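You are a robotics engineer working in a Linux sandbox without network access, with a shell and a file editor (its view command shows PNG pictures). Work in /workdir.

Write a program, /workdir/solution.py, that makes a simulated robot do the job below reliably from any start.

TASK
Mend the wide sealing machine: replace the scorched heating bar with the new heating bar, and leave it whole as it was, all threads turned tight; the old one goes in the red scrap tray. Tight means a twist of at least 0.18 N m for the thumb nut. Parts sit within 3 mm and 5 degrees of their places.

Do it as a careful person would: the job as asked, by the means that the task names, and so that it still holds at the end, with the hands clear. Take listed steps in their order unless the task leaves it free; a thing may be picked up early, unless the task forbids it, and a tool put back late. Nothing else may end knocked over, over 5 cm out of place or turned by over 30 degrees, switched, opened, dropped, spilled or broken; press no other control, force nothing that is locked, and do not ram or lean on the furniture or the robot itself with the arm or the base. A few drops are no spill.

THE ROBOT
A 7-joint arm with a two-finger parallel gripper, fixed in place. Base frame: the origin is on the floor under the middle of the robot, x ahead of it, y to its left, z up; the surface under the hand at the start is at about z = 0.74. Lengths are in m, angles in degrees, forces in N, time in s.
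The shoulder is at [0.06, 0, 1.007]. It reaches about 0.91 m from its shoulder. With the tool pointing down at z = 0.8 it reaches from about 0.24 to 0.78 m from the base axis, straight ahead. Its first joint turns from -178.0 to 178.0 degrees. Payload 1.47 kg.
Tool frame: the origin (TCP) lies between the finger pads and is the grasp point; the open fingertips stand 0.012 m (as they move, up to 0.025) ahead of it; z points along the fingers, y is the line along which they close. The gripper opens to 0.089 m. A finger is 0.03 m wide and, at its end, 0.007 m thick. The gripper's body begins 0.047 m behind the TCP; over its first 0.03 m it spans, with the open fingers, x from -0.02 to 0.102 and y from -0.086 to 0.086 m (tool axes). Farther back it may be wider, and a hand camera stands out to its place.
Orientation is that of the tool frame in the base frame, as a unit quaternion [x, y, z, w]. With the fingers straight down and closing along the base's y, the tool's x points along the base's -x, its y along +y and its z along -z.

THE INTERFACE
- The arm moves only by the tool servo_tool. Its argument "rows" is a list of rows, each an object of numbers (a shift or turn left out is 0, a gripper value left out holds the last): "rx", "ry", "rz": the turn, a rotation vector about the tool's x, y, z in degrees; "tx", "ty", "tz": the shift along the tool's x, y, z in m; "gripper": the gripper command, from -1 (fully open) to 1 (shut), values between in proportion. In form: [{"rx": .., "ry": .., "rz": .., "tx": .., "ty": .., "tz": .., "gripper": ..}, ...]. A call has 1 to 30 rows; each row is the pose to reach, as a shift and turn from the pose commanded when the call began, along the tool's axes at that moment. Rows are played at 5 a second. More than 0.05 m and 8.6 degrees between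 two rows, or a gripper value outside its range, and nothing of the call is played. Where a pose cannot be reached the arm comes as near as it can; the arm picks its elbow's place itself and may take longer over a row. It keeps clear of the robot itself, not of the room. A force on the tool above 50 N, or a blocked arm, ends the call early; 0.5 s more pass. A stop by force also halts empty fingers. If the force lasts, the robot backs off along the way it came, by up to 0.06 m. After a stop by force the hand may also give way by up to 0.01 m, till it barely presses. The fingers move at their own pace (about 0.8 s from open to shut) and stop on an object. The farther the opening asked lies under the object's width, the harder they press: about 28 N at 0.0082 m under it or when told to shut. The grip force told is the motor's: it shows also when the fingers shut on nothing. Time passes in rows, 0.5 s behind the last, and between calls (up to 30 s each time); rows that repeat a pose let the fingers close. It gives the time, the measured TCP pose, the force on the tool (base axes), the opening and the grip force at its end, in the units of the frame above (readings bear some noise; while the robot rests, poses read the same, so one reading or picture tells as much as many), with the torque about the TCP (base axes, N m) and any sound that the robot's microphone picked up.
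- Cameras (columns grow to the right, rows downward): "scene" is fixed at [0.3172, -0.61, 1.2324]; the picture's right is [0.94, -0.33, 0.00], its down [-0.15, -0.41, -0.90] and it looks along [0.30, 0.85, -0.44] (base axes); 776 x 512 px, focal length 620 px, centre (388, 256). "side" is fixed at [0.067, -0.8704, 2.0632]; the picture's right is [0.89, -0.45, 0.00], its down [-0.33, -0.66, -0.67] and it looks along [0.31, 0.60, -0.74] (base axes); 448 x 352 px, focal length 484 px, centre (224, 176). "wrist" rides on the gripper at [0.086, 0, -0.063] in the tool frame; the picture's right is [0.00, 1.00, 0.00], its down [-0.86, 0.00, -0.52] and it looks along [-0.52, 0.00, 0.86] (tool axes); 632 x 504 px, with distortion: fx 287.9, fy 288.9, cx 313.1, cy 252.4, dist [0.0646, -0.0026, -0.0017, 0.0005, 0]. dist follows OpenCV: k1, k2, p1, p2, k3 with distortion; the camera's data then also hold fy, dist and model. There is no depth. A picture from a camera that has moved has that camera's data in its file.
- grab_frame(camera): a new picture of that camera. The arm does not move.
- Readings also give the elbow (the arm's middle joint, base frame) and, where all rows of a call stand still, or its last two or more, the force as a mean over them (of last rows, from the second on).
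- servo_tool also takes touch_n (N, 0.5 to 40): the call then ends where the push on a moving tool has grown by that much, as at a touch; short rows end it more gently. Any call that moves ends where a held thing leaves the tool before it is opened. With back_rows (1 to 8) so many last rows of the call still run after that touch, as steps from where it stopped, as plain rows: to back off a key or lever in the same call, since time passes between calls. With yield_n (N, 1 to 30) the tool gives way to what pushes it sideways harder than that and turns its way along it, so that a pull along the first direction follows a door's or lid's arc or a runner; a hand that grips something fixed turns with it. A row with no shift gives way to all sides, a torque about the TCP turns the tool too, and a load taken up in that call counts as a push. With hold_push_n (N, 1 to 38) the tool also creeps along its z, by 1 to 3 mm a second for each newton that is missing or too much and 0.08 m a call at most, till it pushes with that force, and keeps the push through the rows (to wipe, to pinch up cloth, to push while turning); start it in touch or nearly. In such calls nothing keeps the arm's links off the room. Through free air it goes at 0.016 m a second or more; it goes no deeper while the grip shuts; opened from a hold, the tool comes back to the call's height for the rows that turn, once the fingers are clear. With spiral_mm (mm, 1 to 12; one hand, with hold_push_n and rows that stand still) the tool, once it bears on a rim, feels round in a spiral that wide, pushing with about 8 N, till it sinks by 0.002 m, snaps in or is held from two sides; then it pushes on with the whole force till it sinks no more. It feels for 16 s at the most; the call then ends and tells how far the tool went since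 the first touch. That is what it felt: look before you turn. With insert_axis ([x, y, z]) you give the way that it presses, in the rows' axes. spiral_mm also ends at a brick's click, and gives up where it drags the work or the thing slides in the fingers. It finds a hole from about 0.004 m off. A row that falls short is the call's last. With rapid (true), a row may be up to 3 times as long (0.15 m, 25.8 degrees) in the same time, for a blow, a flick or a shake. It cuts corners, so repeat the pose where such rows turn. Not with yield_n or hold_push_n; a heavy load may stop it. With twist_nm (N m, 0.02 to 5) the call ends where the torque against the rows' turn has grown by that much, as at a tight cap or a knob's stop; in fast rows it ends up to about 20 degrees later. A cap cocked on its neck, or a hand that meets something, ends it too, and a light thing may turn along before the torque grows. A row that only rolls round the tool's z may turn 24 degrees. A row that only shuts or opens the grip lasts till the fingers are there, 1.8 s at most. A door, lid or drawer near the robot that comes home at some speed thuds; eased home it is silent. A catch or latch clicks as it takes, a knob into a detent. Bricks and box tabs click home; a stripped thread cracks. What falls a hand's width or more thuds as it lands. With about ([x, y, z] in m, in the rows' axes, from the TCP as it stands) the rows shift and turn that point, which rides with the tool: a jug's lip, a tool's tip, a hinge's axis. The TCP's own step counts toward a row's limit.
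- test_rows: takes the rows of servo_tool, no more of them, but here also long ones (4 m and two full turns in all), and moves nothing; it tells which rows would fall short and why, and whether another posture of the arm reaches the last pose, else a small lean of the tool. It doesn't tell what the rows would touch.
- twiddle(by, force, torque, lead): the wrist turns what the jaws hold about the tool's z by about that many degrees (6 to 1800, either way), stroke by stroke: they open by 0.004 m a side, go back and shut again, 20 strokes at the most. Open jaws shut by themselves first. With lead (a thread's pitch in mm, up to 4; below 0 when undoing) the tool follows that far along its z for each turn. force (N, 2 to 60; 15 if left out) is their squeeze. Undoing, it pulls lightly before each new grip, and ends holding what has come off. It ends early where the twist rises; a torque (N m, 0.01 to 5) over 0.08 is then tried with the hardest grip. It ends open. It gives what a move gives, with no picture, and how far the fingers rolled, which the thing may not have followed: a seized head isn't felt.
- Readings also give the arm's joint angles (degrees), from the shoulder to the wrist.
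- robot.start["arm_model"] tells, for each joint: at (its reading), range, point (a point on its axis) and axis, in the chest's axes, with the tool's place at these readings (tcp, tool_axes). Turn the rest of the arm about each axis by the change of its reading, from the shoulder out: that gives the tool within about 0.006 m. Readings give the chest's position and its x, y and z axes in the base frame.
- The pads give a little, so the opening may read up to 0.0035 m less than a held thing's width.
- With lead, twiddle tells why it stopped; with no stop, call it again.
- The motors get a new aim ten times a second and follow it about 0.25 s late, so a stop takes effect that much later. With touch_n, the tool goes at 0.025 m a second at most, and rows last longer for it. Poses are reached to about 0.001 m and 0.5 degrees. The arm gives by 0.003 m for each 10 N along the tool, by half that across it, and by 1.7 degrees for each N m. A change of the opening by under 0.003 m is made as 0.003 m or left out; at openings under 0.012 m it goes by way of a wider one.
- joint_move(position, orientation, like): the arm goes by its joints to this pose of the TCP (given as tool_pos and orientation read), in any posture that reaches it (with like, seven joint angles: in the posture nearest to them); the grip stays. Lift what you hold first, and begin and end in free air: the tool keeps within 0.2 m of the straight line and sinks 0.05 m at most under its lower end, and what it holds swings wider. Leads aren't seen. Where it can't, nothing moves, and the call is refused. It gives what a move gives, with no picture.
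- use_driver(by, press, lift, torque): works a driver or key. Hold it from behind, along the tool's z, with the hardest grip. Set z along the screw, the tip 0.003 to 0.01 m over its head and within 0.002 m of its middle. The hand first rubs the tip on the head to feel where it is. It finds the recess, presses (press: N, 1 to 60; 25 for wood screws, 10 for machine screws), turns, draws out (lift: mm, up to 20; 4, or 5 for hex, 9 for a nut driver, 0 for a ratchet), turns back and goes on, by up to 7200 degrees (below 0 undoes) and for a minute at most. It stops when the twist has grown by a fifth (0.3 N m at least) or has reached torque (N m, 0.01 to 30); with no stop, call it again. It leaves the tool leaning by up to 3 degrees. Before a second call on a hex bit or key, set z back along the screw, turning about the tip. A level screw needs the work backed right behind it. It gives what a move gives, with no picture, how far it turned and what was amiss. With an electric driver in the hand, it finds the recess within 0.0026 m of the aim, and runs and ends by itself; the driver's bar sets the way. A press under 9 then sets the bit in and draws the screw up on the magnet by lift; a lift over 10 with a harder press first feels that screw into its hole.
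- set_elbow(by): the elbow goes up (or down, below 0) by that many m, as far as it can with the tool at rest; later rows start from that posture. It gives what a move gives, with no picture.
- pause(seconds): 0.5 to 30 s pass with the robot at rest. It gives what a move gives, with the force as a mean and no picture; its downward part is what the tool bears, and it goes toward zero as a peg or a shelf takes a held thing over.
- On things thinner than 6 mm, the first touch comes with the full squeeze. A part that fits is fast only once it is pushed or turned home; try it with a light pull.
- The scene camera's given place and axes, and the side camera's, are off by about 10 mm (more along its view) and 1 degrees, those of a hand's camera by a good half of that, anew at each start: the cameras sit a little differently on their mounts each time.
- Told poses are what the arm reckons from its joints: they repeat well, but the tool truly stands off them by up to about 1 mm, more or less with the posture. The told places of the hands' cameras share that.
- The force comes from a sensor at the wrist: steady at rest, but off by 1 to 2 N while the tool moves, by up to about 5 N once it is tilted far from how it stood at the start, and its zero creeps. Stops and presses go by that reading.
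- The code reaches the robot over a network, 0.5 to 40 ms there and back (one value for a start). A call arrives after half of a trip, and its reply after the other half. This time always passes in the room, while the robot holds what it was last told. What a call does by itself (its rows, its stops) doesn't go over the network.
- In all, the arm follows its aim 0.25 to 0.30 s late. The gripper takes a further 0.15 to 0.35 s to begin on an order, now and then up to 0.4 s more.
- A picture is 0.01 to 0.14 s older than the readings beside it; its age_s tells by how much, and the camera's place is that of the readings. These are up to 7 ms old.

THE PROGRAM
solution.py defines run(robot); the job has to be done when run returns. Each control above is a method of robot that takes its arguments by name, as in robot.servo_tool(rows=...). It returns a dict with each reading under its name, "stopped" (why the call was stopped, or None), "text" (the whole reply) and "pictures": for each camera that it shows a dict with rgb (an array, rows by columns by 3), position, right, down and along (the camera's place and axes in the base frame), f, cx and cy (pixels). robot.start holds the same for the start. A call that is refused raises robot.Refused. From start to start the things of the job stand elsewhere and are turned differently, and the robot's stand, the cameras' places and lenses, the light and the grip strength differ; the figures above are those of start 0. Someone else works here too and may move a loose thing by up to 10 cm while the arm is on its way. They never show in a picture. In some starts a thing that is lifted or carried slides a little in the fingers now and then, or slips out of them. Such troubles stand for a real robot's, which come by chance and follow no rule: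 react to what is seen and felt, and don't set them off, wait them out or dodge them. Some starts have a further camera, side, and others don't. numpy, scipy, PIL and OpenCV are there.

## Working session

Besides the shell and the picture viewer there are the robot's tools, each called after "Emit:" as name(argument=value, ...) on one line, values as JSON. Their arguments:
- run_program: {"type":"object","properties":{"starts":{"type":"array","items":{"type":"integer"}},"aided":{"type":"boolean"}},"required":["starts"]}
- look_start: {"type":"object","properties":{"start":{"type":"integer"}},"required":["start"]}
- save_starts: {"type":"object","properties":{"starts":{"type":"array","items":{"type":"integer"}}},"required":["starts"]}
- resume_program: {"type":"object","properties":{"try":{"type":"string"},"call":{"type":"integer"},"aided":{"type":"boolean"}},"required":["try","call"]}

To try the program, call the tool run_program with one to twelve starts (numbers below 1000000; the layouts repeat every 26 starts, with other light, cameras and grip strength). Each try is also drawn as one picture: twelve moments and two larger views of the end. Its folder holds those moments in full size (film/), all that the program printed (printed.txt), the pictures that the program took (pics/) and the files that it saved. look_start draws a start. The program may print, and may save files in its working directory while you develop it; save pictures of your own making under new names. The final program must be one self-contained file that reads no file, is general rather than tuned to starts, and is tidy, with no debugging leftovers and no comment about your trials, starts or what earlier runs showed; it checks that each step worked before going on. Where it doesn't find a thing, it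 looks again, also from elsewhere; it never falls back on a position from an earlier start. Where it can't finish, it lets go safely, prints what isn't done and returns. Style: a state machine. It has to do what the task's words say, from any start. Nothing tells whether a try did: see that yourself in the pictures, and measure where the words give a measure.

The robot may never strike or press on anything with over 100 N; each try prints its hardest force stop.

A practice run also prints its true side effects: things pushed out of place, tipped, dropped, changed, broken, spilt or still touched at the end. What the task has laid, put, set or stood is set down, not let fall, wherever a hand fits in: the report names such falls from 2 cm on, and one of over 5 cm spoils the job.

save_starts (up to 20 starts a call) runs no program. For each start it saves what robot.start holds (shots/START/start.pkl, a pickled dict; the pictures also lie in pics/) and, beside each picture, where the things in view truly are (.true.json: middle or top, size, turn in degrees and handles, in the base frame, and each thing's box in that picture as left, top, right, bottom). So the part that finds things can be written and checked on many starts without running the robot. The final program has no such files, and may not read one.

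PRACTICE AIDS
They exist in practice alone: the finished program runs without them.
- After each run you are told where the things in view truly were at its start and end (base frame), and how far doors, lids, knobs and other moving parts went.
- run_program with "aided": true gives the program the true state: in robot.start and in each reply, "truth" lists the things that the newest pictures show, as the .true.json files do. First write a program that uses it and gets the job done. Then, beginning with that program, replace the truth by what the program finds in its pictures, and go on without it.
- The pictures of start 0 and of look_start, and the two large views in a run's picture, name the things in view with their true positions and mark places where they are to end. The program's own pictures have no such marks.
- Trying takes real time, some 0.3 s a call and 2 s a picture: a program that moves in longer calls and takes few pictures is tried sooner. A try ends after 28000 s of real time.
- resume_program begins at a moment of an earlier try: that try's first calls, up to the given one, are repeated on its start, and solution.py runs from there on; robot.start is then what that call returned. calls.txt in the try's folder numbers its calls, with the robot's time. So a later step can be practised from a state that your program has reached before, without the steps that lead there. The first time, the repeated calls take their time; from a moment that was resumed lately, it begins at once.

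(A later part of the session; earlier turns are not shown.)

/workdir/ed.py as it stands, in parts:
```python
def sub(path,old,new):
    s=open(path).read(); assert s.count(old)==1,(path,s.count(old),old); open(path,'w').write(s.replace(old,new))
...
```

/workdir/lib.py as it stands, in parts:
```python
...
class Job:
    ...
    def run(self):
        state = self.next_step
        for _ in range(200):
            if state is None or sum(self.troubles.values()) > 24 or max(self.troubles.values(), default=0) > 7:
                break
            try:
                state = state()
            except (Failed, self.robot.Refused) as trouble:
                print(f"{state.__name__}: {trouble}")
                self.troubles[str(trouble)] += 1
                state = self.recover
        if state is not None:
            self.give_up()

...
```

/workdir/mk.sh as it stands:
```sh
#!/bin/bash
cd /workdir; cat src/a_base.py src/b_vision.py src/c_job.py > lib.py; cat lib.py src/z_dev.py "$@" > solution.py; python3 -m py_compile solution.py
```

```bash
cd /workdir; cat src/b_vision.py
```

```text
# ---------------------------------------------------------------------------------------------- pictures

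class View:
    """A picture with its camera; mount is the camera's shift and turn from its told place, in its own axes."""

    def __init__(self, picture, mount, table_colour=None):
        self.rgb = np.asarray(picture["rgb"], np.float32)
        self.focal = np.array([picture["f"], picture.get("fy", picture["f"])], float)
        self.centre = np.array([picture["cx"], picture["cy"]], float)
        self.distortion = np.array(picture.get("dist", np.zeros(5)), float)
        self.told_position = np.array(picture["position"], float)
        self.told_axes = Rotation.from_matrix(np.c_[picture["right"], picture["down"], picture["along"]]).as_matrix()
        self.table_colour = self.commonest_green() if table_colour is None else table_colour
        self.remount(mount)

    def remount(self, mount):
        self.position = self.told_position + self.told_axes @ mount[:3]
        self.axes = self.told_axes @ turn_matrix(mount[3:])
        return self

    def commonest_green(self):
        pixels = cv2.resize(self.rgb, None, fx=0.125, fy=0.125, interpolation=cv2.INTER_AREA).reshape(-1, 3) + 1.0
        bright = pixels[pixels[:, 1] > 0.65 * np.percentile(pixels[:, 1], 90)]
        greenness = np.log(bright[:, 1] ** 2 / bright[:, 0] / bright[:, 2])
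        return np.median(bright[greenness > np.percentile(greenness, 85) - 0.06], axis=0)

    def project(self, points):
        local = (points - self.position) @ self.axes
        x, y = np.moveaxis(local[..., :2] / np.maximum(local[..., 2:], 1e-3), -1, 0)
        k1, k2, p1, p2, k3 = self.distortion
        r2 = np.minimum(x * x + y * y, 3.0)
        gain = 1 + r2 * (k1 + r2 * (k2 + r2 * k3))
        bent = np.stack([x * gain + 2 * p1 * x * y + p2 * (r2 + 2 * x * x),
                         y * gain + p1 * (r2 + 2 * y * y) + 2 * p2 * x * y], axis=-1)
        return bent * self.focal + self.centre

    def covers(self, pixels, margin=0):
        return ((pixels >= margin) & (pixels <= np.array(self.rgb.shape[1::-1]) - 1 - margin)).all(axis=-1)

    def clear_of_fingers(self, point):
        _, down, along = (point - self.position) @ self.axes
        return down < 0.12 * along

    def sample(self, points):
        """The colours at a grid of points, and which of them are in the picture."""
        pixels = self.project(points).astype(np.float32)
        return cv2.remap(self.rgb, pixels, None, cv2.INTER_LINEAR), self.covers(pixels)


class Patch:
    """A view redrawn to scale on a plane, with its colours told against the table's."""

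    def __init__(self, view, centre, half, grain, axes=np.eye(3), blur=0.001):
        columns, rows = (np.arange(-round(h / grain), round(h / grain) + 1) * grain for h in np.broadcast_to(half, 2))
        self.grain = grain
        self.points = centre + columns[None, :, None] * axes[:, 0] + rows[:, None, None] * axes[:, 1]
        self.rgb, self.seen = view.sample(self.points)
        logs = np.log((cv2.GaussianBlur(self.rgb, (0, 0), blur / grain) + 1.0) / view.table_colour)
        self.light = logs[..., 1]
        self.red = logs[..., 0] - logs[..., 1]
        self.blue = logs[..., 2] - logs[..., 1]

    def shows(self, material):
        light, red, blue = self.light, self.red, self.blue
        tests = {
            "table": lambda: (light > -0.6) & (abs(red) < 0.075) & (abs(blue + 0.02) < 0.08),
            "nut": lambda: ((light < -0.42) & (light > -1.7) & (abs(red - 0.08) < 0.1) & (blue > -0.03)
                            | (abs(light + 0.4) < 0.18) & (abs(red - 0.1) < 0.035) & (abs(blue - 0.1) < 0.035)),
            "brass": lambda: (red > 0.12) & (red < 0.5) & (blue < -0.5),
            "gold": lambda: (light > -0.6) & (red > 0.18) & (red < 0.48) & (blue < -0.16),
            "scorched": lambda: (light < np.where(blue > -0.15, -0.25, -0.45)) & (red > 0.15) & (red < 0.6),
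            "silver": lambda: (light > -0.5) & (abs(red - 0.12) < 0.07) & (abs(blue - 0.08) < 0.09),
            "cream": lambda: (light > -0.35) & (abs(red - 0.15) < 0.06) & (abs(blue - 0.02) < 0.06),
            "red": lambda: (red > 0.62) & (light > -1.6),
        }
        return (tests[material]() & self.seen).astype(np.float32)

    def ring_mean(self, image, inner, outer):
        """The mean of an image over a ring round each point."""
        span = np.arange(-int(outer / self.grain), int(outer / self.grain) + 1) * self.grain
        radius = np.hypot(*np.meshgrid(span, span))
        ring = (radius >= inner) & (radius <= outer)
        return region_sum(image, ring / ring.sum())

    def peaks(self, score, least, apart, most):
        """The points of the highest scores, best first."""
        score, found = score.copy(), []
        while len(found) < most and score.max() > least:
            found.append(self.points[np.unravel_index(score.argmax(), score.shape)])
            score[np.linalg.norm(self.points - found[-1], axis=-1) < apart] = -np.inf
        return found


def region_sum(image, region):
    """The sum of an image over a region round each point."""
    return cv2.filter2D(image.astype(np.float32), -1, region.astype(np.float32), borderType=cv2.BORDER_CONSTANT)


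def hole_shade(rgb):
    """Brightness in which a hole is dark, also where a brass stud shows in it."""
    return np.maximum(rgb[..., 2] - 1.5 * np.maximum(rgb[..., 0] - 1.45 * rgb[..., 2], 0.0), 0.0)


def find_hole(view, near, search, radius, face, axes=np.eye(3)):
    """The middle of a hole in a face of the given material, looked for in the plane through a point."""
    patch = Patch(view, near, search + 3 * radius, 0.0004, axes, blur=0.0006)
    shade = hole_shade(patch.rgb)
    rim = patch.ring_mean(shade, 1.4 * radius, 2.6 * radius)
    depth = 1.0 - patch.ring_mean(shade, 0.0, 0.9 * radius) / (rim + 1.0)
    score = depth * (patch.ring_mean(patch.shows(face), 1.6 * radius, 2.6 * radius) > 0.7)
    score[(np.linalg.norm(patch.points - near, axis=-1) > search) | (patch.ring_mean(patch.seen, 0, 1.3 * radius) < 0.999)] = 0
    found = patch.peaks(score, 0.25, radius, 1)
    if not found:
        return None
    centre = found[0]
    for _ in range(3):
        patch = Patch(view, centre, 2 * radius, 0.0002, axes)
        shade, distance = hole_shade(patch.rgb), np.linalg.norm(patch.points - centre, axis=-1)
        bright = np.median(shade[patch.seen & (distance > 1.4 * radius) & (distance < 2 * radius)])
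        dark = np.percentile(shade[distance < 0.8 * radius], 75)
        weight = np.clip(((bright - shade) / max(bright - dark, 1.0) - 0.3) / 0.4, 0, 1) * (distance < 1.5 * radius) * patch.seen
        if not 0.55 < np.sqrt(weight.sum() / np.pi) * patch.grain / radius < 1.35:
            return None
        centre = np.tensordot(weight, patch.points, 2) / weight.sum()
    return centre


def dark_knobs(view, centre, half):
    """Places in a level plane where something of a nut's size and colours stands alone."""
    patch = Patch(view, centre, half, 0.0015, blur=0.0015)
    dark = patch.shows("nut") + patch.shows("brass")
    score = patch.ring_mean(dark, 0.0, 0.011) - 1.5 * patch.ring_mean(dark, 0.024, 0.032)
    return patch.peaks(score, 0.45, 0.025, 12)


@dataclass(frozen=True)
class Nut:
    """A loose nut: its middle, its axis from the brass collar to the top, and the height of what it lies on."""
    centre: np.ndarray
    axis: np.ndarray
    support: float

    @property
    def tilt(self):
        return np.degrees(np.arccos(self.axis[2]))

    @property
    def upright(self):
        return self.tilt < 20

    @property
    def on_side(self):
        """Whether it lies on its knob's side, or leans on its rims."""
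        return 20 <= self.tilt < 135

    def stencils(self, eye, grain):
        """The shapes of its knob and of its collar, seen from a point, on the level plane through its middle."""
        first = unit(np.cross(self.axis, [0.6, 0.0, 0.8]))
        circle = np.array([x * first + y * np.cross(self.axis, first) for x, y, _ in map(level, range(0, 360, 15))])
        joint, half = COLLAR_HEIGHT - NUT_HEIGHT / 2, round(0.03 / grain)
        parts = [(1, NUT_RADIUS, NUT_HEIGHT / 2), (2, COLLAR_RADIUS, -NUT_HEIGHT / 2)]
        image = np.zeros((2 * half + 1, 2 * half + 1), np.uint8)
        for label, radius, end in parts if (eye - self.centre) @ self.axis < joint else parts[::-1]:
            rays = np.vstack([self.centre + (radius - grain / 2) * circle + h * self.axis for h in (joint, end)]) - eye
            flat = (eye + rays * (self.centre[2] - eye[2]) / rays[:, 2:] - self.centre)[:, :2] / grain + half
            cv2.fillConvexPoly(image, cv2.convexHull(np.round(16 * flat).astype(np.int32)), label, shift=4)
        return (image == 1).astype(np.float32), (image == 2).astype(np.float32)


def fit_nut(view, near, support, search):
    """The nut lying at this height, near the line of sight to a point, that fits the picture best, and its score."""
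    best, best_score = None, 0.0
    for rise, axes in ((NUT_HEIGHT / 2, [UP, -UP]), (NUT_RADIUS, map(level, range(0, 360, 10)))):
        centre = view.position + (near - view.position) * (support + rise - view.position[2]) / (near[2] - view.position[2])
        patch = Patch(view, centre, search + 0.028, 0.0005, blur=0.0006)
        dark, brass = patch.shows("nut"), 2.0 * patch.shows("brass")
        on_ground = patch.ring_mean(sum(map(patch.shows, ("table", "cream", "red"))), 0.019, 0.027) > 0.3
        close = on_ground & (np.linalg.norm(patch.points - centre, axis=-1) < search)
        for axis in axes:
            knob, collar = Nut(centre, axis, support).stencils(view.position, patch.grain)
            window = cv2.dilate(knob + collar, cv2.getStructuringElement(cv2.MORPH_ELLIPSE, (27, 27)))
            on_knob, on_collar = cv2.filter2D(dark, -1, knob), cv2.filter2D(brass, -1, collar)
            shown = cv2.filter2D(dark + ~patch.seen, -1, window) + cv2.filter2D(brass, -1, knob + collar)
            score = close * 2 * (on_knob + on_collar) / (knob.sum() + 2.0 * collar.sum() + shown)
            score *= (axis[2] > 0.5) | (on_collar > 0.5 * collar.sum())
            if score.max() > best_score:
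                best, best_score = Nut(patch.points[np.unravel_index(score.argmax(), score.shape)], axis, support), score.max()
    return best, best_score


def told_by_bore(view, nut):
    """A nut that seems upright from above may also lean; its bore tells which. None if no bore shows."""
    bore = find_hole(view, nut.centre + UP * NUT_HEIGHT / 2, 0.009, BORE_RADIUS, "nut")
    if bore is None or gap(bore, nut.centre) < 0.0025:
        return None if bore is None else nut
    axis = turn_matrix(level(heading(bore - nut.centre) + 90) * NUT_LEAN) @ UP
    return Nut(np.r_[(nut.centre - axis * COLLAR_HEIGHT / 2)[:2], nut.support + LEANING_RISE], axis, nut.support)


@dataclass(frozen=True)
class Machine:
    """The machine, told by the tops of its two nuts; seen from its front, the first is the right one."""
    tops: np.ndarray

    @property
    def table(self):
        return self.tops[:, 2].mean() - NUT_TOP

    @property
    def along(self):
        return level(heading(self.tops[1] - self.tops[0]))

    @property
    def back(self):
        return np.cross(self.along, UP)

    @property
    def yaw(self):
        return heading(self.back)

    def point(self, back, along, height):
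        """A point from its distances behind and along the heating bar's middle and over the table."""
        return self.tops.mean(axis=0) + back * self.back + along * self.along + (height - NUT_TOP) * UP

    def local(self, point):
        offset = point - self.point(0, 0, 0)
        return np.array([offset @ self.back, offset @ self.along, offset[2]])

    def inside(self, point):
        """How far a point lies within the outline of the machine's body; below 0 if outside."""
        back, along, _ = self.local(point)
        return min(back - FRONT, REAR - back, HALF_WIDTH - abs(along))

    def way_out(self, point):
        """The level way from a point into the open: off the machine's nearest wall, or else to the table in front."""
        back, along, _ = self.local(point)
        if self.inside(point) < -0.06:
            return level(heading(self.point(-0.2, 0, 0) - point))
        return -self.back if back - FRONT < HALF_WIDTH - abs(along) else np.sign(along) * self.along

    def supports(self, point):
        """The heights over the table of what a loose nut might rest on there."""
        back, along, _ = self.local(point)
        places = {0.0: self.inside(point) < 0.006, DECK: self.inside(point) > -0.006,
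                  SEAT + BAR_HEIGHT: abs(back) < BAR_WIDTH / 2 + 0.003 and abs(along) < BAR_LENGTH / 2,
                  SEAT + BAR_HEIGHT + THREAD: np.hypot(back, abs(along) - HOLE_OFFSET) < 0.008}
        return np.array([height for height, there in places.items() if there])

    def stud(self, index, height):
        return np.r_[self.tops[index, :2], self.table + height]


def find_machine(view):
    """Two nuts with the scorched bar between them and the cream deck behind."""
    knobs = dark_knobs(view, np.r_[view.position[:2] + 0.3 * view.axes[:2, 2], TABLE_GUESS + NUT_TOP], 0.42)
    best, best_score = None, 0.35
    for first in knobs:
        for second in knobs:
            if abs(gap(first, second) - 2 * HOLE_OFFSET) > 0.025:
                continue
            machine = Machine(np.array([first, second]))
            axes = np.c_[machine.along, machine.back, UP]
            bar = Patch(view, machine.point(0, 0, SEAT + BAR_HEIGHT), (0.085, 0.008), 0.002, axes)
            deck = Patch(view, machine.point(0.055, 0, DECK), (0.11, 0.02), 0.002, axes)
            score = bar.shows("scorched").mean() * deck.shows("cream").mean()
            if score > best_score:
                best, best_score = machine, score
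    return best


def adjust(sightings, mount, tops):
    """The camera's mount and the nuts' tops that best explain the (view, nut, pixel) sightings."""
    def misses(values):
        points = values[6:].reshape(2, 3)
        return np.array([view.remount(values[:6]).project(points[nut]) - pixel for view, nut, pixel in sightings])

    def misfit(values):
        pixels, span = misses(values).ravel(), values[9:] - values[6:9]
        return np.r_[np.sign(pixels) * np.sqrt(np.log1p(pixels ** 2)) / 0.4, values[:3] / 0.006, values[3:6] / 0.7,
                     (np.linalg.norm(span) - 2 * HOLE_OFFSET) / 0.0005, span[2] / 0.0005,
                     (values[8::3].mean() - TABLE_GUESS - NUT_TOP) / 0.01]

    values = least_squares(misfit, np.r_[mount, tops.ravel()], x_scale=[0.001] * 3 + [0.1] * 3 + [0.001] * 6).x
    return values[:6], values[6:].reshape(2, 3), np.linalg.norm(misses(values), axis=1)


@dataclass(frozen=True)
class Bar:
    """A bar, told by the middle of its top face and its axes: along, across, out of that face."""
    centre: np.ndarray
    axes: np.ndarray
    face: str = ""        # what lies on top: its sleeve, gold or scorched; its silver back; or an edge
    share: float = 0.0    # of its visible outline that fits the picture it was found in

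    @classmethod
    def lying(cls, centre, direction, face=""):
        return cls(centre, np.c_[direction, np.cross(UP, direction), UP], face)

    def point(self, along, across=0.0, out=0.0):
        return self.centre + self.axes @ np.array([along, across, out])

    def at_height(self, z):
        return Bar(np.r_[self.centre[:2], z], self.axes, self.face)

    def reversed(self):
        return Bar(self.centre, self.axes * [-1.0, -1.0, 1.0], self.face)

    def distance(self, other):
        """How far apart two bars lie, at the worse of their holes."""
        return max(np.linalg.norm(self.point(s) - other.point(s)) for s in (-HOLE_OFFSET, HOLE_OFFSET))

    def shows(self, view):
        """Whether its face's colour is where the picture would have it."""
        patch = Patch(view, self.centre, (0.09, 0.009), 0.002, self.axes)
        return patch.shows(self.face).sum() > 0.5 * max(patch.seen.sum(), 0.3 * patch.seen.size)


@dataclass(frozen=True)
class Grip:
    """A bar and the pose of the tool that holds it, at one moment."""
    bar: Bar
    pose: Pose

    def bar_at(self, pose):
        """The bar once the tool has gone to another pose."""
        matrix = pose.axes @ self.pose.axes.T
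        return Bar(pose.position + matrix @ (self.bar.centre - self.pose.position), matrix @ self.bar.axes, self.bar.face)

    def pose_for(self, target):
        """The tool's pose that puts the bar at a target."""
        matrix = target.axes @ self.bar.axes.T
        return Pose.from_axes(target.centre + matrix @ (self.pose.position - self.bar.centre), matrix @ self.pose.axes, self.pose.yaw)


def bar_score(patch, face, angle):
    """How well a bar, turned by this angle in the patch, fits at each of its points."""
    band, silver = patch.shows(face), patch.shows("silver")
    span = np.arange(-round(0.15 / patch.grain), round(0.15 / patch.grain) + 1) * patch.grain
    x, y = np.meshgrid(span, span[abs(span) < 0.15 * abs(level(angle)[1]) + 0.03])
    dx, dy, _ = level(angle)
    along, across = abs(x * dx + y * dy), abs(y * dx - x * dy)
    middle = (along < SLEEVE_OFFSET) & (across < BAR_WIDTH / 2)
    ends = (along < BAR_LENGTH / 2) & (across < BAR_WIDTH / 2) & ~middle
    flanks = (along < SLEEVE_OFFSET) & (across < BAR_WIDTH) & ~middle
    beyond = (along >= BAR_LENGTH / 2) & (along < 0.15) & (across < BAR_WIDTH / 2)
    if face == "silver":
        weights = [(silver, 1.0 * middle + ends - flanks - 1.5 * beyond)]
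    else:
        weights = [(band, 1.0 * middle - flanks - ends), (silver, 1.0 * ends - middle)]
    return sum(region_sum(image, weight) for image, weight in weights) / (middle | ends).sum()


def bar_outline(sleeved):
    """Points on the edges of a bar's top face in its own axes, and the ways across these edges, from the plain side."""
    marks = []
    for side in (-1, 1):
        for along in np.arange(-0.126, 0.127, 0.004):
            proud = SLEEVE_THICKNESS * (sleeved and abs(along) < SLEEVE_OFFSET)
            marks.append((along, side * (BAR_WIDTH / 2 + (proud or -BEVEL)), proud, 0, side))
        for across in (-0.009, -0.007, -0.005, 0.005, 0.007, 0.009):
            if sleeved:
                marks.append((side * SLEEVE_OFFSET, across, SLEEVE_THICKNESS, -side, 0))
            marks.append((side * (BAR_LENGTH / 2 - BEVEL), across, 0, side, 0))
        for x, y, _ in map(level, range(0, 360, 20)):
            marks.append((side * HOLE_OFFSET + HOLE_RADIUS * x, HOLE_RADIUS * y, 0, -x, -y))
    marks = np.array(marks)
    return marks[:, :3], np.c_[marks[:, 3:], np.zeros(len(marks))]


def find_edges(view, points, ways, normal, search):
    """Near each point, the first clear edge met along its way: its pixel (NaN if none), and the way in the picture."""
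    pixels = view.project(points)
    lengthwise = view.project(points + 0.001 * np.cross(normal, ways)) - pixels
    lengthwise /= np.linalg.norm(lengthwise, axis=1, keepdims=True)
    crosswise = lengthwise[:, ::-1] * [1, -1]
    scale = ((view.project(points + 0.001 * ways) - pixels) * crosswise).sum(axis=1, keepdims=True) / 0.001
    crosswise *= np.sign(scale)
    steps = np.arange(-24, 24.1, 0.25)
    lines = pixels[:, None] + steps[:, None] * crosswise[:, None]
    profiles = np.mean([cv2.remap(view.rgb, (lines + k * lengthwise[:, None]).astype(np.float32), None, cv2.INTER_LINEAR,
                                  borderMode=cv2.BORDER_REPLICATE) for k in range(-2, 3)], axis=0)
    slope = 4 * np.linalg.norm(gaussian_filter1d(profiles, 3.0, axis=1, order=1), axis=2)
    crest = (slope > np.roll(slope, 1, axis=1)) & (slope >= np.roll(slope, -1, axis=1))
    slope *= abs(steps) <= np.maximum(abs(scale) * search, 1.5)
    crest &= slope > np.maximum(5.0, 0.3 * slope.max(axis=1, keepdims=True))
    found = pixels + steps[crest.argmax(axis=1), None] * crosswise
    found[~(crest.any(axis=1) & view.covers(pixels, 3))] = np.nan
    return found, crosswise


def match_colours(view, guess, search):
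    """The bar, in the plane of a guess and near it, whose sleeve and bare ends agree best with the picture."""
    patch = Patch(view, guess.centre, (BAR_LENGTH / 2 + search, BAR_WIDTH + search), 0.001, guess.axes)
    scores = {angle: bar_score(patch, guess.face, angle) for angle in np.arange(-6, 6.1, 1.5)}
    angle = max(scores, key=lambda a: scores[a].max())
    centre = patch.points[np.unravel_index(scores[angle].argmax(), patch.seen.shape)]
    return Bar(centre, guess.axes @ turn_matrix(UP * angle), guess.face)


def match_outline(view, bar):
    """A bar's pose refined on the edges in the picture."""
    marks, ways = bar_outline(sleeved=bar.face != "silver")

    def pixels(trial):
        return view.project(trial.centre + marks @ trial.axes.T)

    def moved(values):
        return Bar(bar.centre + values[:3], bar.axes @ turn_matrix([0.0, values[3], values[4]]), bar.face)

    def misfit(values):
        misses = ((pixels(moved(values)) - found) * crosswise).sum(axis=1)
        return np.r_[np.nan_to_num(misses, nan=10.0), values[:3] / 0.02, values[3:] / 10.0]

    for search, softness in ((0.005, 1.5), (0.0035, 0.8), (0.002, 0.4), (0.001, 0.4)):
        found, crosswise = find_edges(view, bar.centre + marks @ bar.axes.T, ways @ bar.axes.T, bar.axes[:, 2], search)
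        fit = least_squares(misfit, np.zeros(5), loss="cauchy", f_scale=softness, x_scale=[0.001] * 3 + [0.3] * 2, ftol=1e-6)
        bar = moved(fit.x)
    rays = view.position - bar.centre - marks @ bar.axes.T
    ranges, long = np.linalg.norm(rays, axis=1), abs(ways[:, 0]) < 0.1
    visible = view.covers(pixels(bar), 3) & (long | (rays @ bar.axes[:, 2] > 0.27 * ranges))
    good = visible & (abs(fit.fun[:-5]) < np.maximum(0.8, 0.00045 * view.focal[0] / ranges))
    shares = good[long].sum() / max(visible[long].sum(), 70), good[~long].sum() / max(visible[~long].sum(), 10)
    return replace(bar, share=min(shares) * bar.shows(view))


def fit_bar(view, guess, search=0.02, pivot=None):
    """The pose of a bar near a guess, which may also have tipped about a pivot; or None."""
    pivot = guess.centre if pivot is None else pivot
    best = replace(guess, share=0.0)
    for tip in (0, -4, 4, -9, 9, -15, 15, -22, 22):
        matrix = turn_matrix(guess.axes[:, 1] * tip)
        bar = Bar(pivot + matrix @ (guess.centre - pivot), matrix @ guess.axes, guess.face)
        for _ in range(2):
            bar = match_outline(view, match_colours(view, bar, search))
            best = max(best, bar, key=lambda fit: fit.share)
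            if best.share > 0.75:
                return best
        if best.share > 0.6:
            break
    return best if best.share > 0.5 else None


def find_bars(view, centre, half, face):
    """Bars with a face of the given material that may lie near a level plane, the likeliest first."""
    patch = Patch(view, centre, half, 0.003, blur=0.002)
    angles = np.arange(0, 180, 3)
    scores = np.array([bar_score(patch, face, angle) for angle in angles])
    middles = patch.peaks(scores.max(axis=0), 0.22, 0.05, 4)
    return [Bar.lying(middle, level(angles[scores[:, (patch.points == middle).all(axis=-1)].argmax()]), face) for middle in middles]


def find_on_edge(view, centre, half, sleeve):
    """A bar on its edge near a level plane: a stripe of sleeve beside one of metal, towards which its across points; or None."""
    patch = Patch(view, centre, half, 0.002, blur=0.0008)
    band, silver = patch.shows(sleeve), patch.shows("silver")
    x, y = np.meshgrid(*[np.arange(-65, 66) * patch.grain] * 2)

    def match(angle):
        dx, dy, _ = level(angle)
        along, across = abs(x * dx + y * dy), y * dx - x * dy
        middle, ends = along < SLEEVE_OFFSET, (along > SLEEVE_OFFSET + 0.003) & (along < BAR_LENGTH / 2)
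        stripes = ((band, middle, -0.003), (silver, middle, 0.003), (silver, ends, -0.002), (1 - band, middle, -0.019))
        regions = [(image, part & (abs(across - offset) < 0.0025)) for image, part, offset in stripes]
        score = np.min([region_sum(image, region) / region.sum() for image, region in regions], axis=0)
        return score.max(), angle, patch.points[np.unravel_index(score.argmax(), score.shape)]

    score, angle, middle = max(map(match, range(0, 360, 2)), key=lambda m: m[0])
    return Bar.lying(middle, level(angle), "edge") if score > 0.6 else None


def find_tray(view, centre, half, least=0.3):
    """The middle of the red tray's rim and the direction of its length, if at least that share of it shows; or None."""
    patch = Patch(view, centre, half, 0.003, blur=0.0015)
    red = cv2.morphologyEx(patch.shows("red"), cv2.MORPH_OPEN, np.ones((3, 3), np.uint8))
    table = patch.shows("table")
    x, y = np.meshgrid(*[np.arange(-58, 59) * patch.grain] * 2)

    def total(image, region):
        return region_sum(image, region) * patch.grain ** 2 / (TRAY_LENGTH * TRAY_WIDTH)

    def match(angle):
        dx, dy, _ = level(angle)
        beyond = np.maximum(abs(x * dx + y * dy) - TRAY_LENGTH / 2, abs(y * dx - x * dy) - TRAY_WIDTH / 2)
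        inside, around = beyond < 0, (beyond > 0) & (beyond < 0.015)
        score = total(red - 2 * table, inside) + total(0.5 * table - red, around)
        place = np.unravel_index(score.argmax(), score.shape)
        return score[place], angle, place, inside, around

    coarse = max((match(angle) for angle in range(0, 180, 6)), key=lambda m: m[0])[1]
    _, angle, place, inside, around = max((match(coarse + d) for d in range(-4, 5)), key=lambda m: m[0])
    if total(red, inside)[place] < least or total(table, inside)[place] > 0.06 or total(red, around)[place] > 0.1:
        return None
    return patch.points[place], level(angle)
```

```bash
cd /workdir; cat src/z_dev.py; cat z_stress.py; cat hk_stop.py; cat ed.py
```

```text
# ---- development wrapper
import pickle as _pk, time as _tm, os as _os, traceback as _tb, base64 as _b64, copy as _copy
_LIMIT=2400
class _Spy:
    def __init__(s,robot):
        s.t0=_tm.time(); s.r=robot; s.start=robot.start if 'tool_pos' in robot.start else robot.pause(seconds=0.5); s.Refused=robot.Refused; s.n=0; s.log=[]; s.truth=robot.start.get('truth',[]); s.job=None; s.reply=robot.start
    def servo_tool(s,**kw):
        s.n+=1; L=s.reply=s.r.servo_tool(**kw); s.truth=L.get('truth',s.truth)
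        known={'stops so far','stopped','text','time_s','tool_pos','orientation','ft_force','ft_torque','grip_width','finger_force','joint angles','elbow','chest position','chest axes','truth','pictures','mean force',"joints allow a turn about the tool's z of",'the tool went since the first touch'}
        extra={k:v for k,v in L.items() if k not in known and not k.startswith('stopped')}
        st=L['stopped']
        if (extra or (st and not any(w in st for w in ('as much as was asked','amount asked','sank and bears')))): s.note('   !!',s.n,L['time_s'],L['tool_pos'],L['grip_width'],(st or '')[:70],extra or '')
        s.log.append(('move',s.n,{k:v for k,v in L.items() if k not in('pictures','text')},{k:v for k,v in kw.items() if k!='rows'}))
        return L
    def grab_frame(s,**kw):
        if _tm.time()-s.t0>_LIMIT: raise RuntimeError('dev time limit')
        s.n+=1; L=s.r.grab_frame(**kw); s.truth=L.get('truth',s.truth)
        p=dict(L['pictures'][kw['camera']]); p['png']=cv2.imencode('.png',p.pop('rgb'))[1]
        import sys
        f=sys._getframe(1); names=[]
        while f and len(names)<5: names.append(f.f_code.co_name); f=f.f_back
        s.log.append(('pic',s.n,p,names,L.get('truth'),s.job.mount.copy(),s.job.table_colour,s.job.machine and s.job.machine.tops.copy()))
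        return L
    def note(s,*a):
        with open('notes.txt','a') as f: print(*a,file=f)
    def joint_move(s,**kw):
        s.n+=1; before=np.round(s.reply['joint angles'])
        try: L=s.reply=s.r.joint_move(**kw)
        except s.Refused as e: print('  joint_move refused',s.n,str(e)[:200]); raise
        s.note('JM',s.n,before,np.round(L['joint angles']),L['time_s'],L['stopped'])
        s.log.append(('move',s.n,{k:v for k,v in L.items() if k not in('pictures','text')},{'joint':1}))
        return L
    def __getattr__(s,k):
        s.n+=1; return getattr(s.r,k)
_STATES='find_machine calibrate survey undo_nut park_nut find_nut move_nut turn_nut take_nut start_nut tighten_nut snug_nut take_bar scrap_old_bar seat_new_bar lower_new_bar inspect recover drag'.split()
def _enc(o):
    if isinstance(o,(Pose,Bar,Grip,Nut,Machine)): return ('@',type(o).__name__,{k:_enc(v) for k,v in vars(o).items()})
    if isinstance(o,View): return None
    if isinstance(o,dict): return {k:_enc(v) for k,v in o.items()}
    if isinstance(o,(list,tuple)): return type(o)(_enc(v) for v in o)
    return _copy.deepcopy(o)
def _dec(o):
    if isinstance(o,tuple) and len(o)==3 and isinstance(o[0],str) and o[0]=='@': return globals()[o[1]](**{k:_dec(v) for k,v in o[2].items()})
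    if isinstance(o,dict): return {k:_dec(v) for k,v in o.items()}
    if isinstance(o,(list,tuple)): return type(o)(_dec(v) for v in o)
    return o
def _snap(job):
    return _enc({'job':{k:v for k,v in vars(job).items() if k not in ('robot','arm') and not callable(v)},'arm':{k:v for k,v in vars(job.arm).items() if k not in ('robot',)} | {'reply':{k:v for k,v in job.arm.reply.items() if k not in ('pictures','text')}}})
def _restore(job,spy,blob):
    n,name,d=_pk.loads(_b64.b64decode(blob)); d=_dec(d)
    vars(job).update(d['job']); vars(job.arm).update(d['arm']); spy.n=n
    return name
def run(robot):
    t0=_tm.time()
    spy=_Spy(robot); job=Job(spy); spy.job=job; spy.line=[]
    np.set_printoptions(suppress=True,linewidth=200)
    for n in _STATES:
        def mk(f,n=n):
            def g(*a,**k):
                spy.log.append(('state',spy.n,n,_snap(job))); spy.line.append(f'{n}@{spy.n}')
                return f(*a,**k)
            g.__name__=n; return g
        setattr(job,n,mk(getattr(job,n)))
    try:
        _dev(job,spy)
    except Exception:
        print(_tb.format_exc()[-700:])
    _pk.dump(spy.log,open('log.pkl','wb'))
    open('states.txt','w').write(' '.join(spy.line)+'\n')
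    print('real',round(_tm.time()-t0),'calls',spy.n,'sim',spy.reply.get('time_s'))
def _first(job,name):
    orig=job.next_step; todo=[getattr(job,name)]
    def next_step():
        return todo.pop() if todo else orig()
    job.next_step=next_step
def _dev(job,spy):
    job.run()

_SEED=1
_BUDGET={'scrap_old_bar':2,'seat_new_bar':2,'park_nut':1,'start_nut':2}
def _stress(job,spy):
    rng=np.random.default_rng(int(abs(np.sum(spy.start['tool_pos']))*1e4+np.sum(spy.start['pictures']['wrist']['rgb'][:9,:9])if 'pictures' in spy.start and spy.start['pictures'] else 0)+_SEED)
    budget=dict(_BUDGET); plan={'key':None}; orig=spy.servo_tool
    def servo(**kw):
        arm=job.arm; st=spy.line[-1].split('@')[0] if spy.line else ''
        if not arm.holding or budget.get(st,0)<=0 or len(kw)>1: return orig(**kw)
        if plan['key']!=spy.line[-1]:
            plan.update(key=spy.line[-1],rows=0,T=rng.integers(2,48 if 'bar' in st else 16),back=rng.uniform(-0.085,0.0) if rng.random()<0.5 else None)
        rows=kw['rows']; last=arm.aim.position
        for k,r in enumerate(rows):
            p=arm.aim.position+arm.aim.axes@np.array([r['tx'],r['ty'],r['tz']]); plan['rows']+=1
            a,b=job.machine.local(last),job.machine.local(p); last=p
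            hit=plan['rows']>=plan['T'] if plan['back'] is None else (a[0]-plan['back'])*(b[0]-plan['back'])<0 and abs(b[1])<0.3
            if hit and b[2]>0.07:
                budget[st]-=1; k=max(k-2,0); g=1-2*(arm.opening+0.012)/FULL_OPENING
                cut=[dict(x) for x in rows[:k+4]]
                for x in cut[k:]: x['gripper']=g
                orig(rows=cut)
                L=dict(orig(rows=[{'gripper':1.0},{}])); L['stopped']='the held thing left the tool'
                print('DROP',spy.n,st,job.machine.local(np.array(L['tool_pos'])).round(3))
                if L['grip_width']>0.008: L['stopped']=None; print('  (still held)')
                return L
        return orig(**kw)
    spy.servo_tool=servo
def _dev(job,spy):
    _stress(job,spy); job.run()

def _HOOK(job,spy):
    job.arm.slipped=not job.arm.holding
    key=lambda:(job.scrapped,job.seated,job.nuts.count('tight')); k0=key(); ns=job.next_step
    def next_step():
        return ns() if key()==k0 else None
    job.next_step=next_step
_LIMIT=420
def sub(path,old,new):
    s=open(path).read(); assert s.count(old)==1,(path,s.count(old),old); open(path,'w').write(s.replace(old,new))
A,B,C='src/a_base.py','src/b_vision.py','src/c_job.py'
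```

```bash
cd /workdir; cp -r src src_v5; for s in 105 110 103 112; do echo == $s; cat runs/026_start$s/printed.txt | cut -c1-200; done
```

```text
== 105
DROP 82 park_nut [-0.11 -0.07  0.12]
park_nut: the held thing has left the fingers
DROP 176 scrap_old_bar [-0.105 -0.034  0.142]
scrap_old_bar: the held thing has left the fingers
DROP 221 seat_new_bar [-0.105 -0.01   0.146]
seat_new_bar: the held thing has left the fingers
take_bar: the held thing has left the fingers
DROP 257 seat_new_bar [ 0.    -0.024  0.142]
seat_new_bar: the held thing has left the fingers
take_bar: the held thing has left the fingers
take_nut: a thumb nut has gone from its place
DROP 345 start_nut [-0.109 -0.069  0.121]
start_nut: the held thing has left the fingers
DROP 377 start_nut [ 0.001 -0.117  0.12 ]
start_nut: the held thing has left the fingers
Not done: both thumb nuts tight; the last inspection
real 1004 calls 380 sim 682.7
== 110
DROP 83 park_nut [-0.07  -0.117  0.121]
park_nut: the held thing has left the fingers
DROP 183 scrap_old_bar [-0.104  0.035  0.143]
scrap_old_bar: the held thing has left the fingers
DROP 216 scrap_old_bar [-0.1    0.033  0.14 ]
scrap_old_bar: the held thing has left the fingers
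take_bar: the held thing has left the fingers
DROP 294 seat_new_bar [-0.1   -0.206  0.146]
seat_new_bar: the held thing has left the fingers
take_bar: the held thing has left the fingers
seat_new_bar: the held thing has left the fingers
take_nut: a thumb nut has gone from its place
DROP 427 start_nut [-0.11   0.005  0.12 ]
start_nut: the held thing has left the fingers
Not done: both thumb nuts tight; the last inspection
real 1354 calls 430 sim 838.2
== 103
DROP 84 park_nut [-0.104 -0.077  0.121]
park_nut: the held thing has left the fingers
move_nut: the fingers have no good hold on what they were to take
DROP 227 scrap_old_bar [-0.083  0.035  0.142]
scrap_old_bar: the held thing has left the fingers
DROP 249 scrap_old_bar [-0.105 -0.035  0.142]
scrap_old_bar: the held thing has left the fingers
DROP 305 seat_new_bar [-0.105 -0.035  0.141]
seat_new_bar: the held thing has left the fingers
DROP 325 seat_new_bar [0.    0.035 0.141]
seat_new_bar: the held thing has left the fingers
lower_new_bar: the new bar isn't home
take_nut: a thumb nut has gone from its place
DROP 422 start_nut [-0.046 -0.097  0.12 ]
start_nut: the held thing has left the fingers
DROP 489 start_nut [ 0.001 -0.118  0.12 ]
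start_nut: the held thing has left the fingers
Thumb nut 1 is tight at 0.39 N m.
take_nut: a thumb nut has gone from its place
find_nut: a thumb nut wasn't found
find_nut: a thumb nut wasn't found
find_nut: a thumb nut wasn't found
^^^^^^^^^^^^
  File "solution.py", line 939, in search
    view = self.look_over(spot)
  File "solution.py", line 931, in look_over
    return self.look()
           ~~~~~~~~~^^
  File "solution.py", line 922, in look
    return View(self.arm.picture(), self.mount, self.table_colour)
                ~~~~~~~~~~~~~~~~^^
  File "solution.py", line 181, in picture
    picture = self.robot.grab_frame(camera="wrist")["pictures"]["wrist"]
              ~~~~~~~~~~~~~~~~~~~~~^^^^^^^^^^^^^^^^
  File "solution.py", line 1628, in grab_frame
    if _tm.time()-s.t0>_LIMIT: raise RuntimeError('dev time limit')
                               ^^^^^^^^^^^^^^^^^^^^^^^^^^^^^^^^^^^^
RuntimeError: dev time limit

real 2401 calls 757 sim 1504.8
== 112
DROP 89 park_nut [-0.104 -0.076  0.121]
park_nut: the held thing has left the fingers
  joint_move refused 114 it found no way there; nothing moved
DROP 227 scrap_old_bar [-0.105  0.252  0.144]
scrap_old_bar: the held thing has left the fingers
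DROP 253 scrap_old_bar [0.015 0.282 0.143]
scrap_old_bar: the held thing has left the fingers
DROP 297 seat_new_bar [-0.104 -0.117  0.143]
seat_new_bar: the held thing has left the fingers
DROP 328 seat_new_bar [-0.     0.036  0.11 ]
seat_new_bar: the held thing has left the fingers
DROP 366 start_nut [-0.109  0.001  0.12 ]
start_nut: the held thing has left the fingers
  joint_move refused 399 it found no way there; nothing moved
find_nut: a thumb nut wasn't found
DROP 473 start_nut [-0.016 -0.1    0.121]
start_nut: the held thing has left the fingers
Thumb nut 1 is tight at 0.34 N m.
take_nut: a thumb nut has gone from its place
Thumb nut 2 is tight at 0.35 N m.
Done: the old bar is in the scrap tray, the new one is in its place, and both nuts are tight.
real 1679 calls 657 sim 1267.4
```

```bash
cd /workdir; python3 - <<'E'
from ed import *
sub(C,'''            if state is None or sum(self.troubles.values()) > 24 or max(self.troubles.values(), default=0) > 7:''','''            if state is None or sum(self.troubles.values()) > 30 or max(self.troubles.values(), default=0) > 6:''')
sub(C,'''                print(f"{state.__name__}: {trouble}")
                self.troubles[str(trouble)] += 1
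''','''                report = f"{state.__name__}: {trouble}"
                print(report)
                self.troubles[report] += 1
''')
E
./mk.sh; cp lib.py solution.py; python3 -m py_compile solution.py; wc -l solution.py
```

```text
1611 solution.py
```

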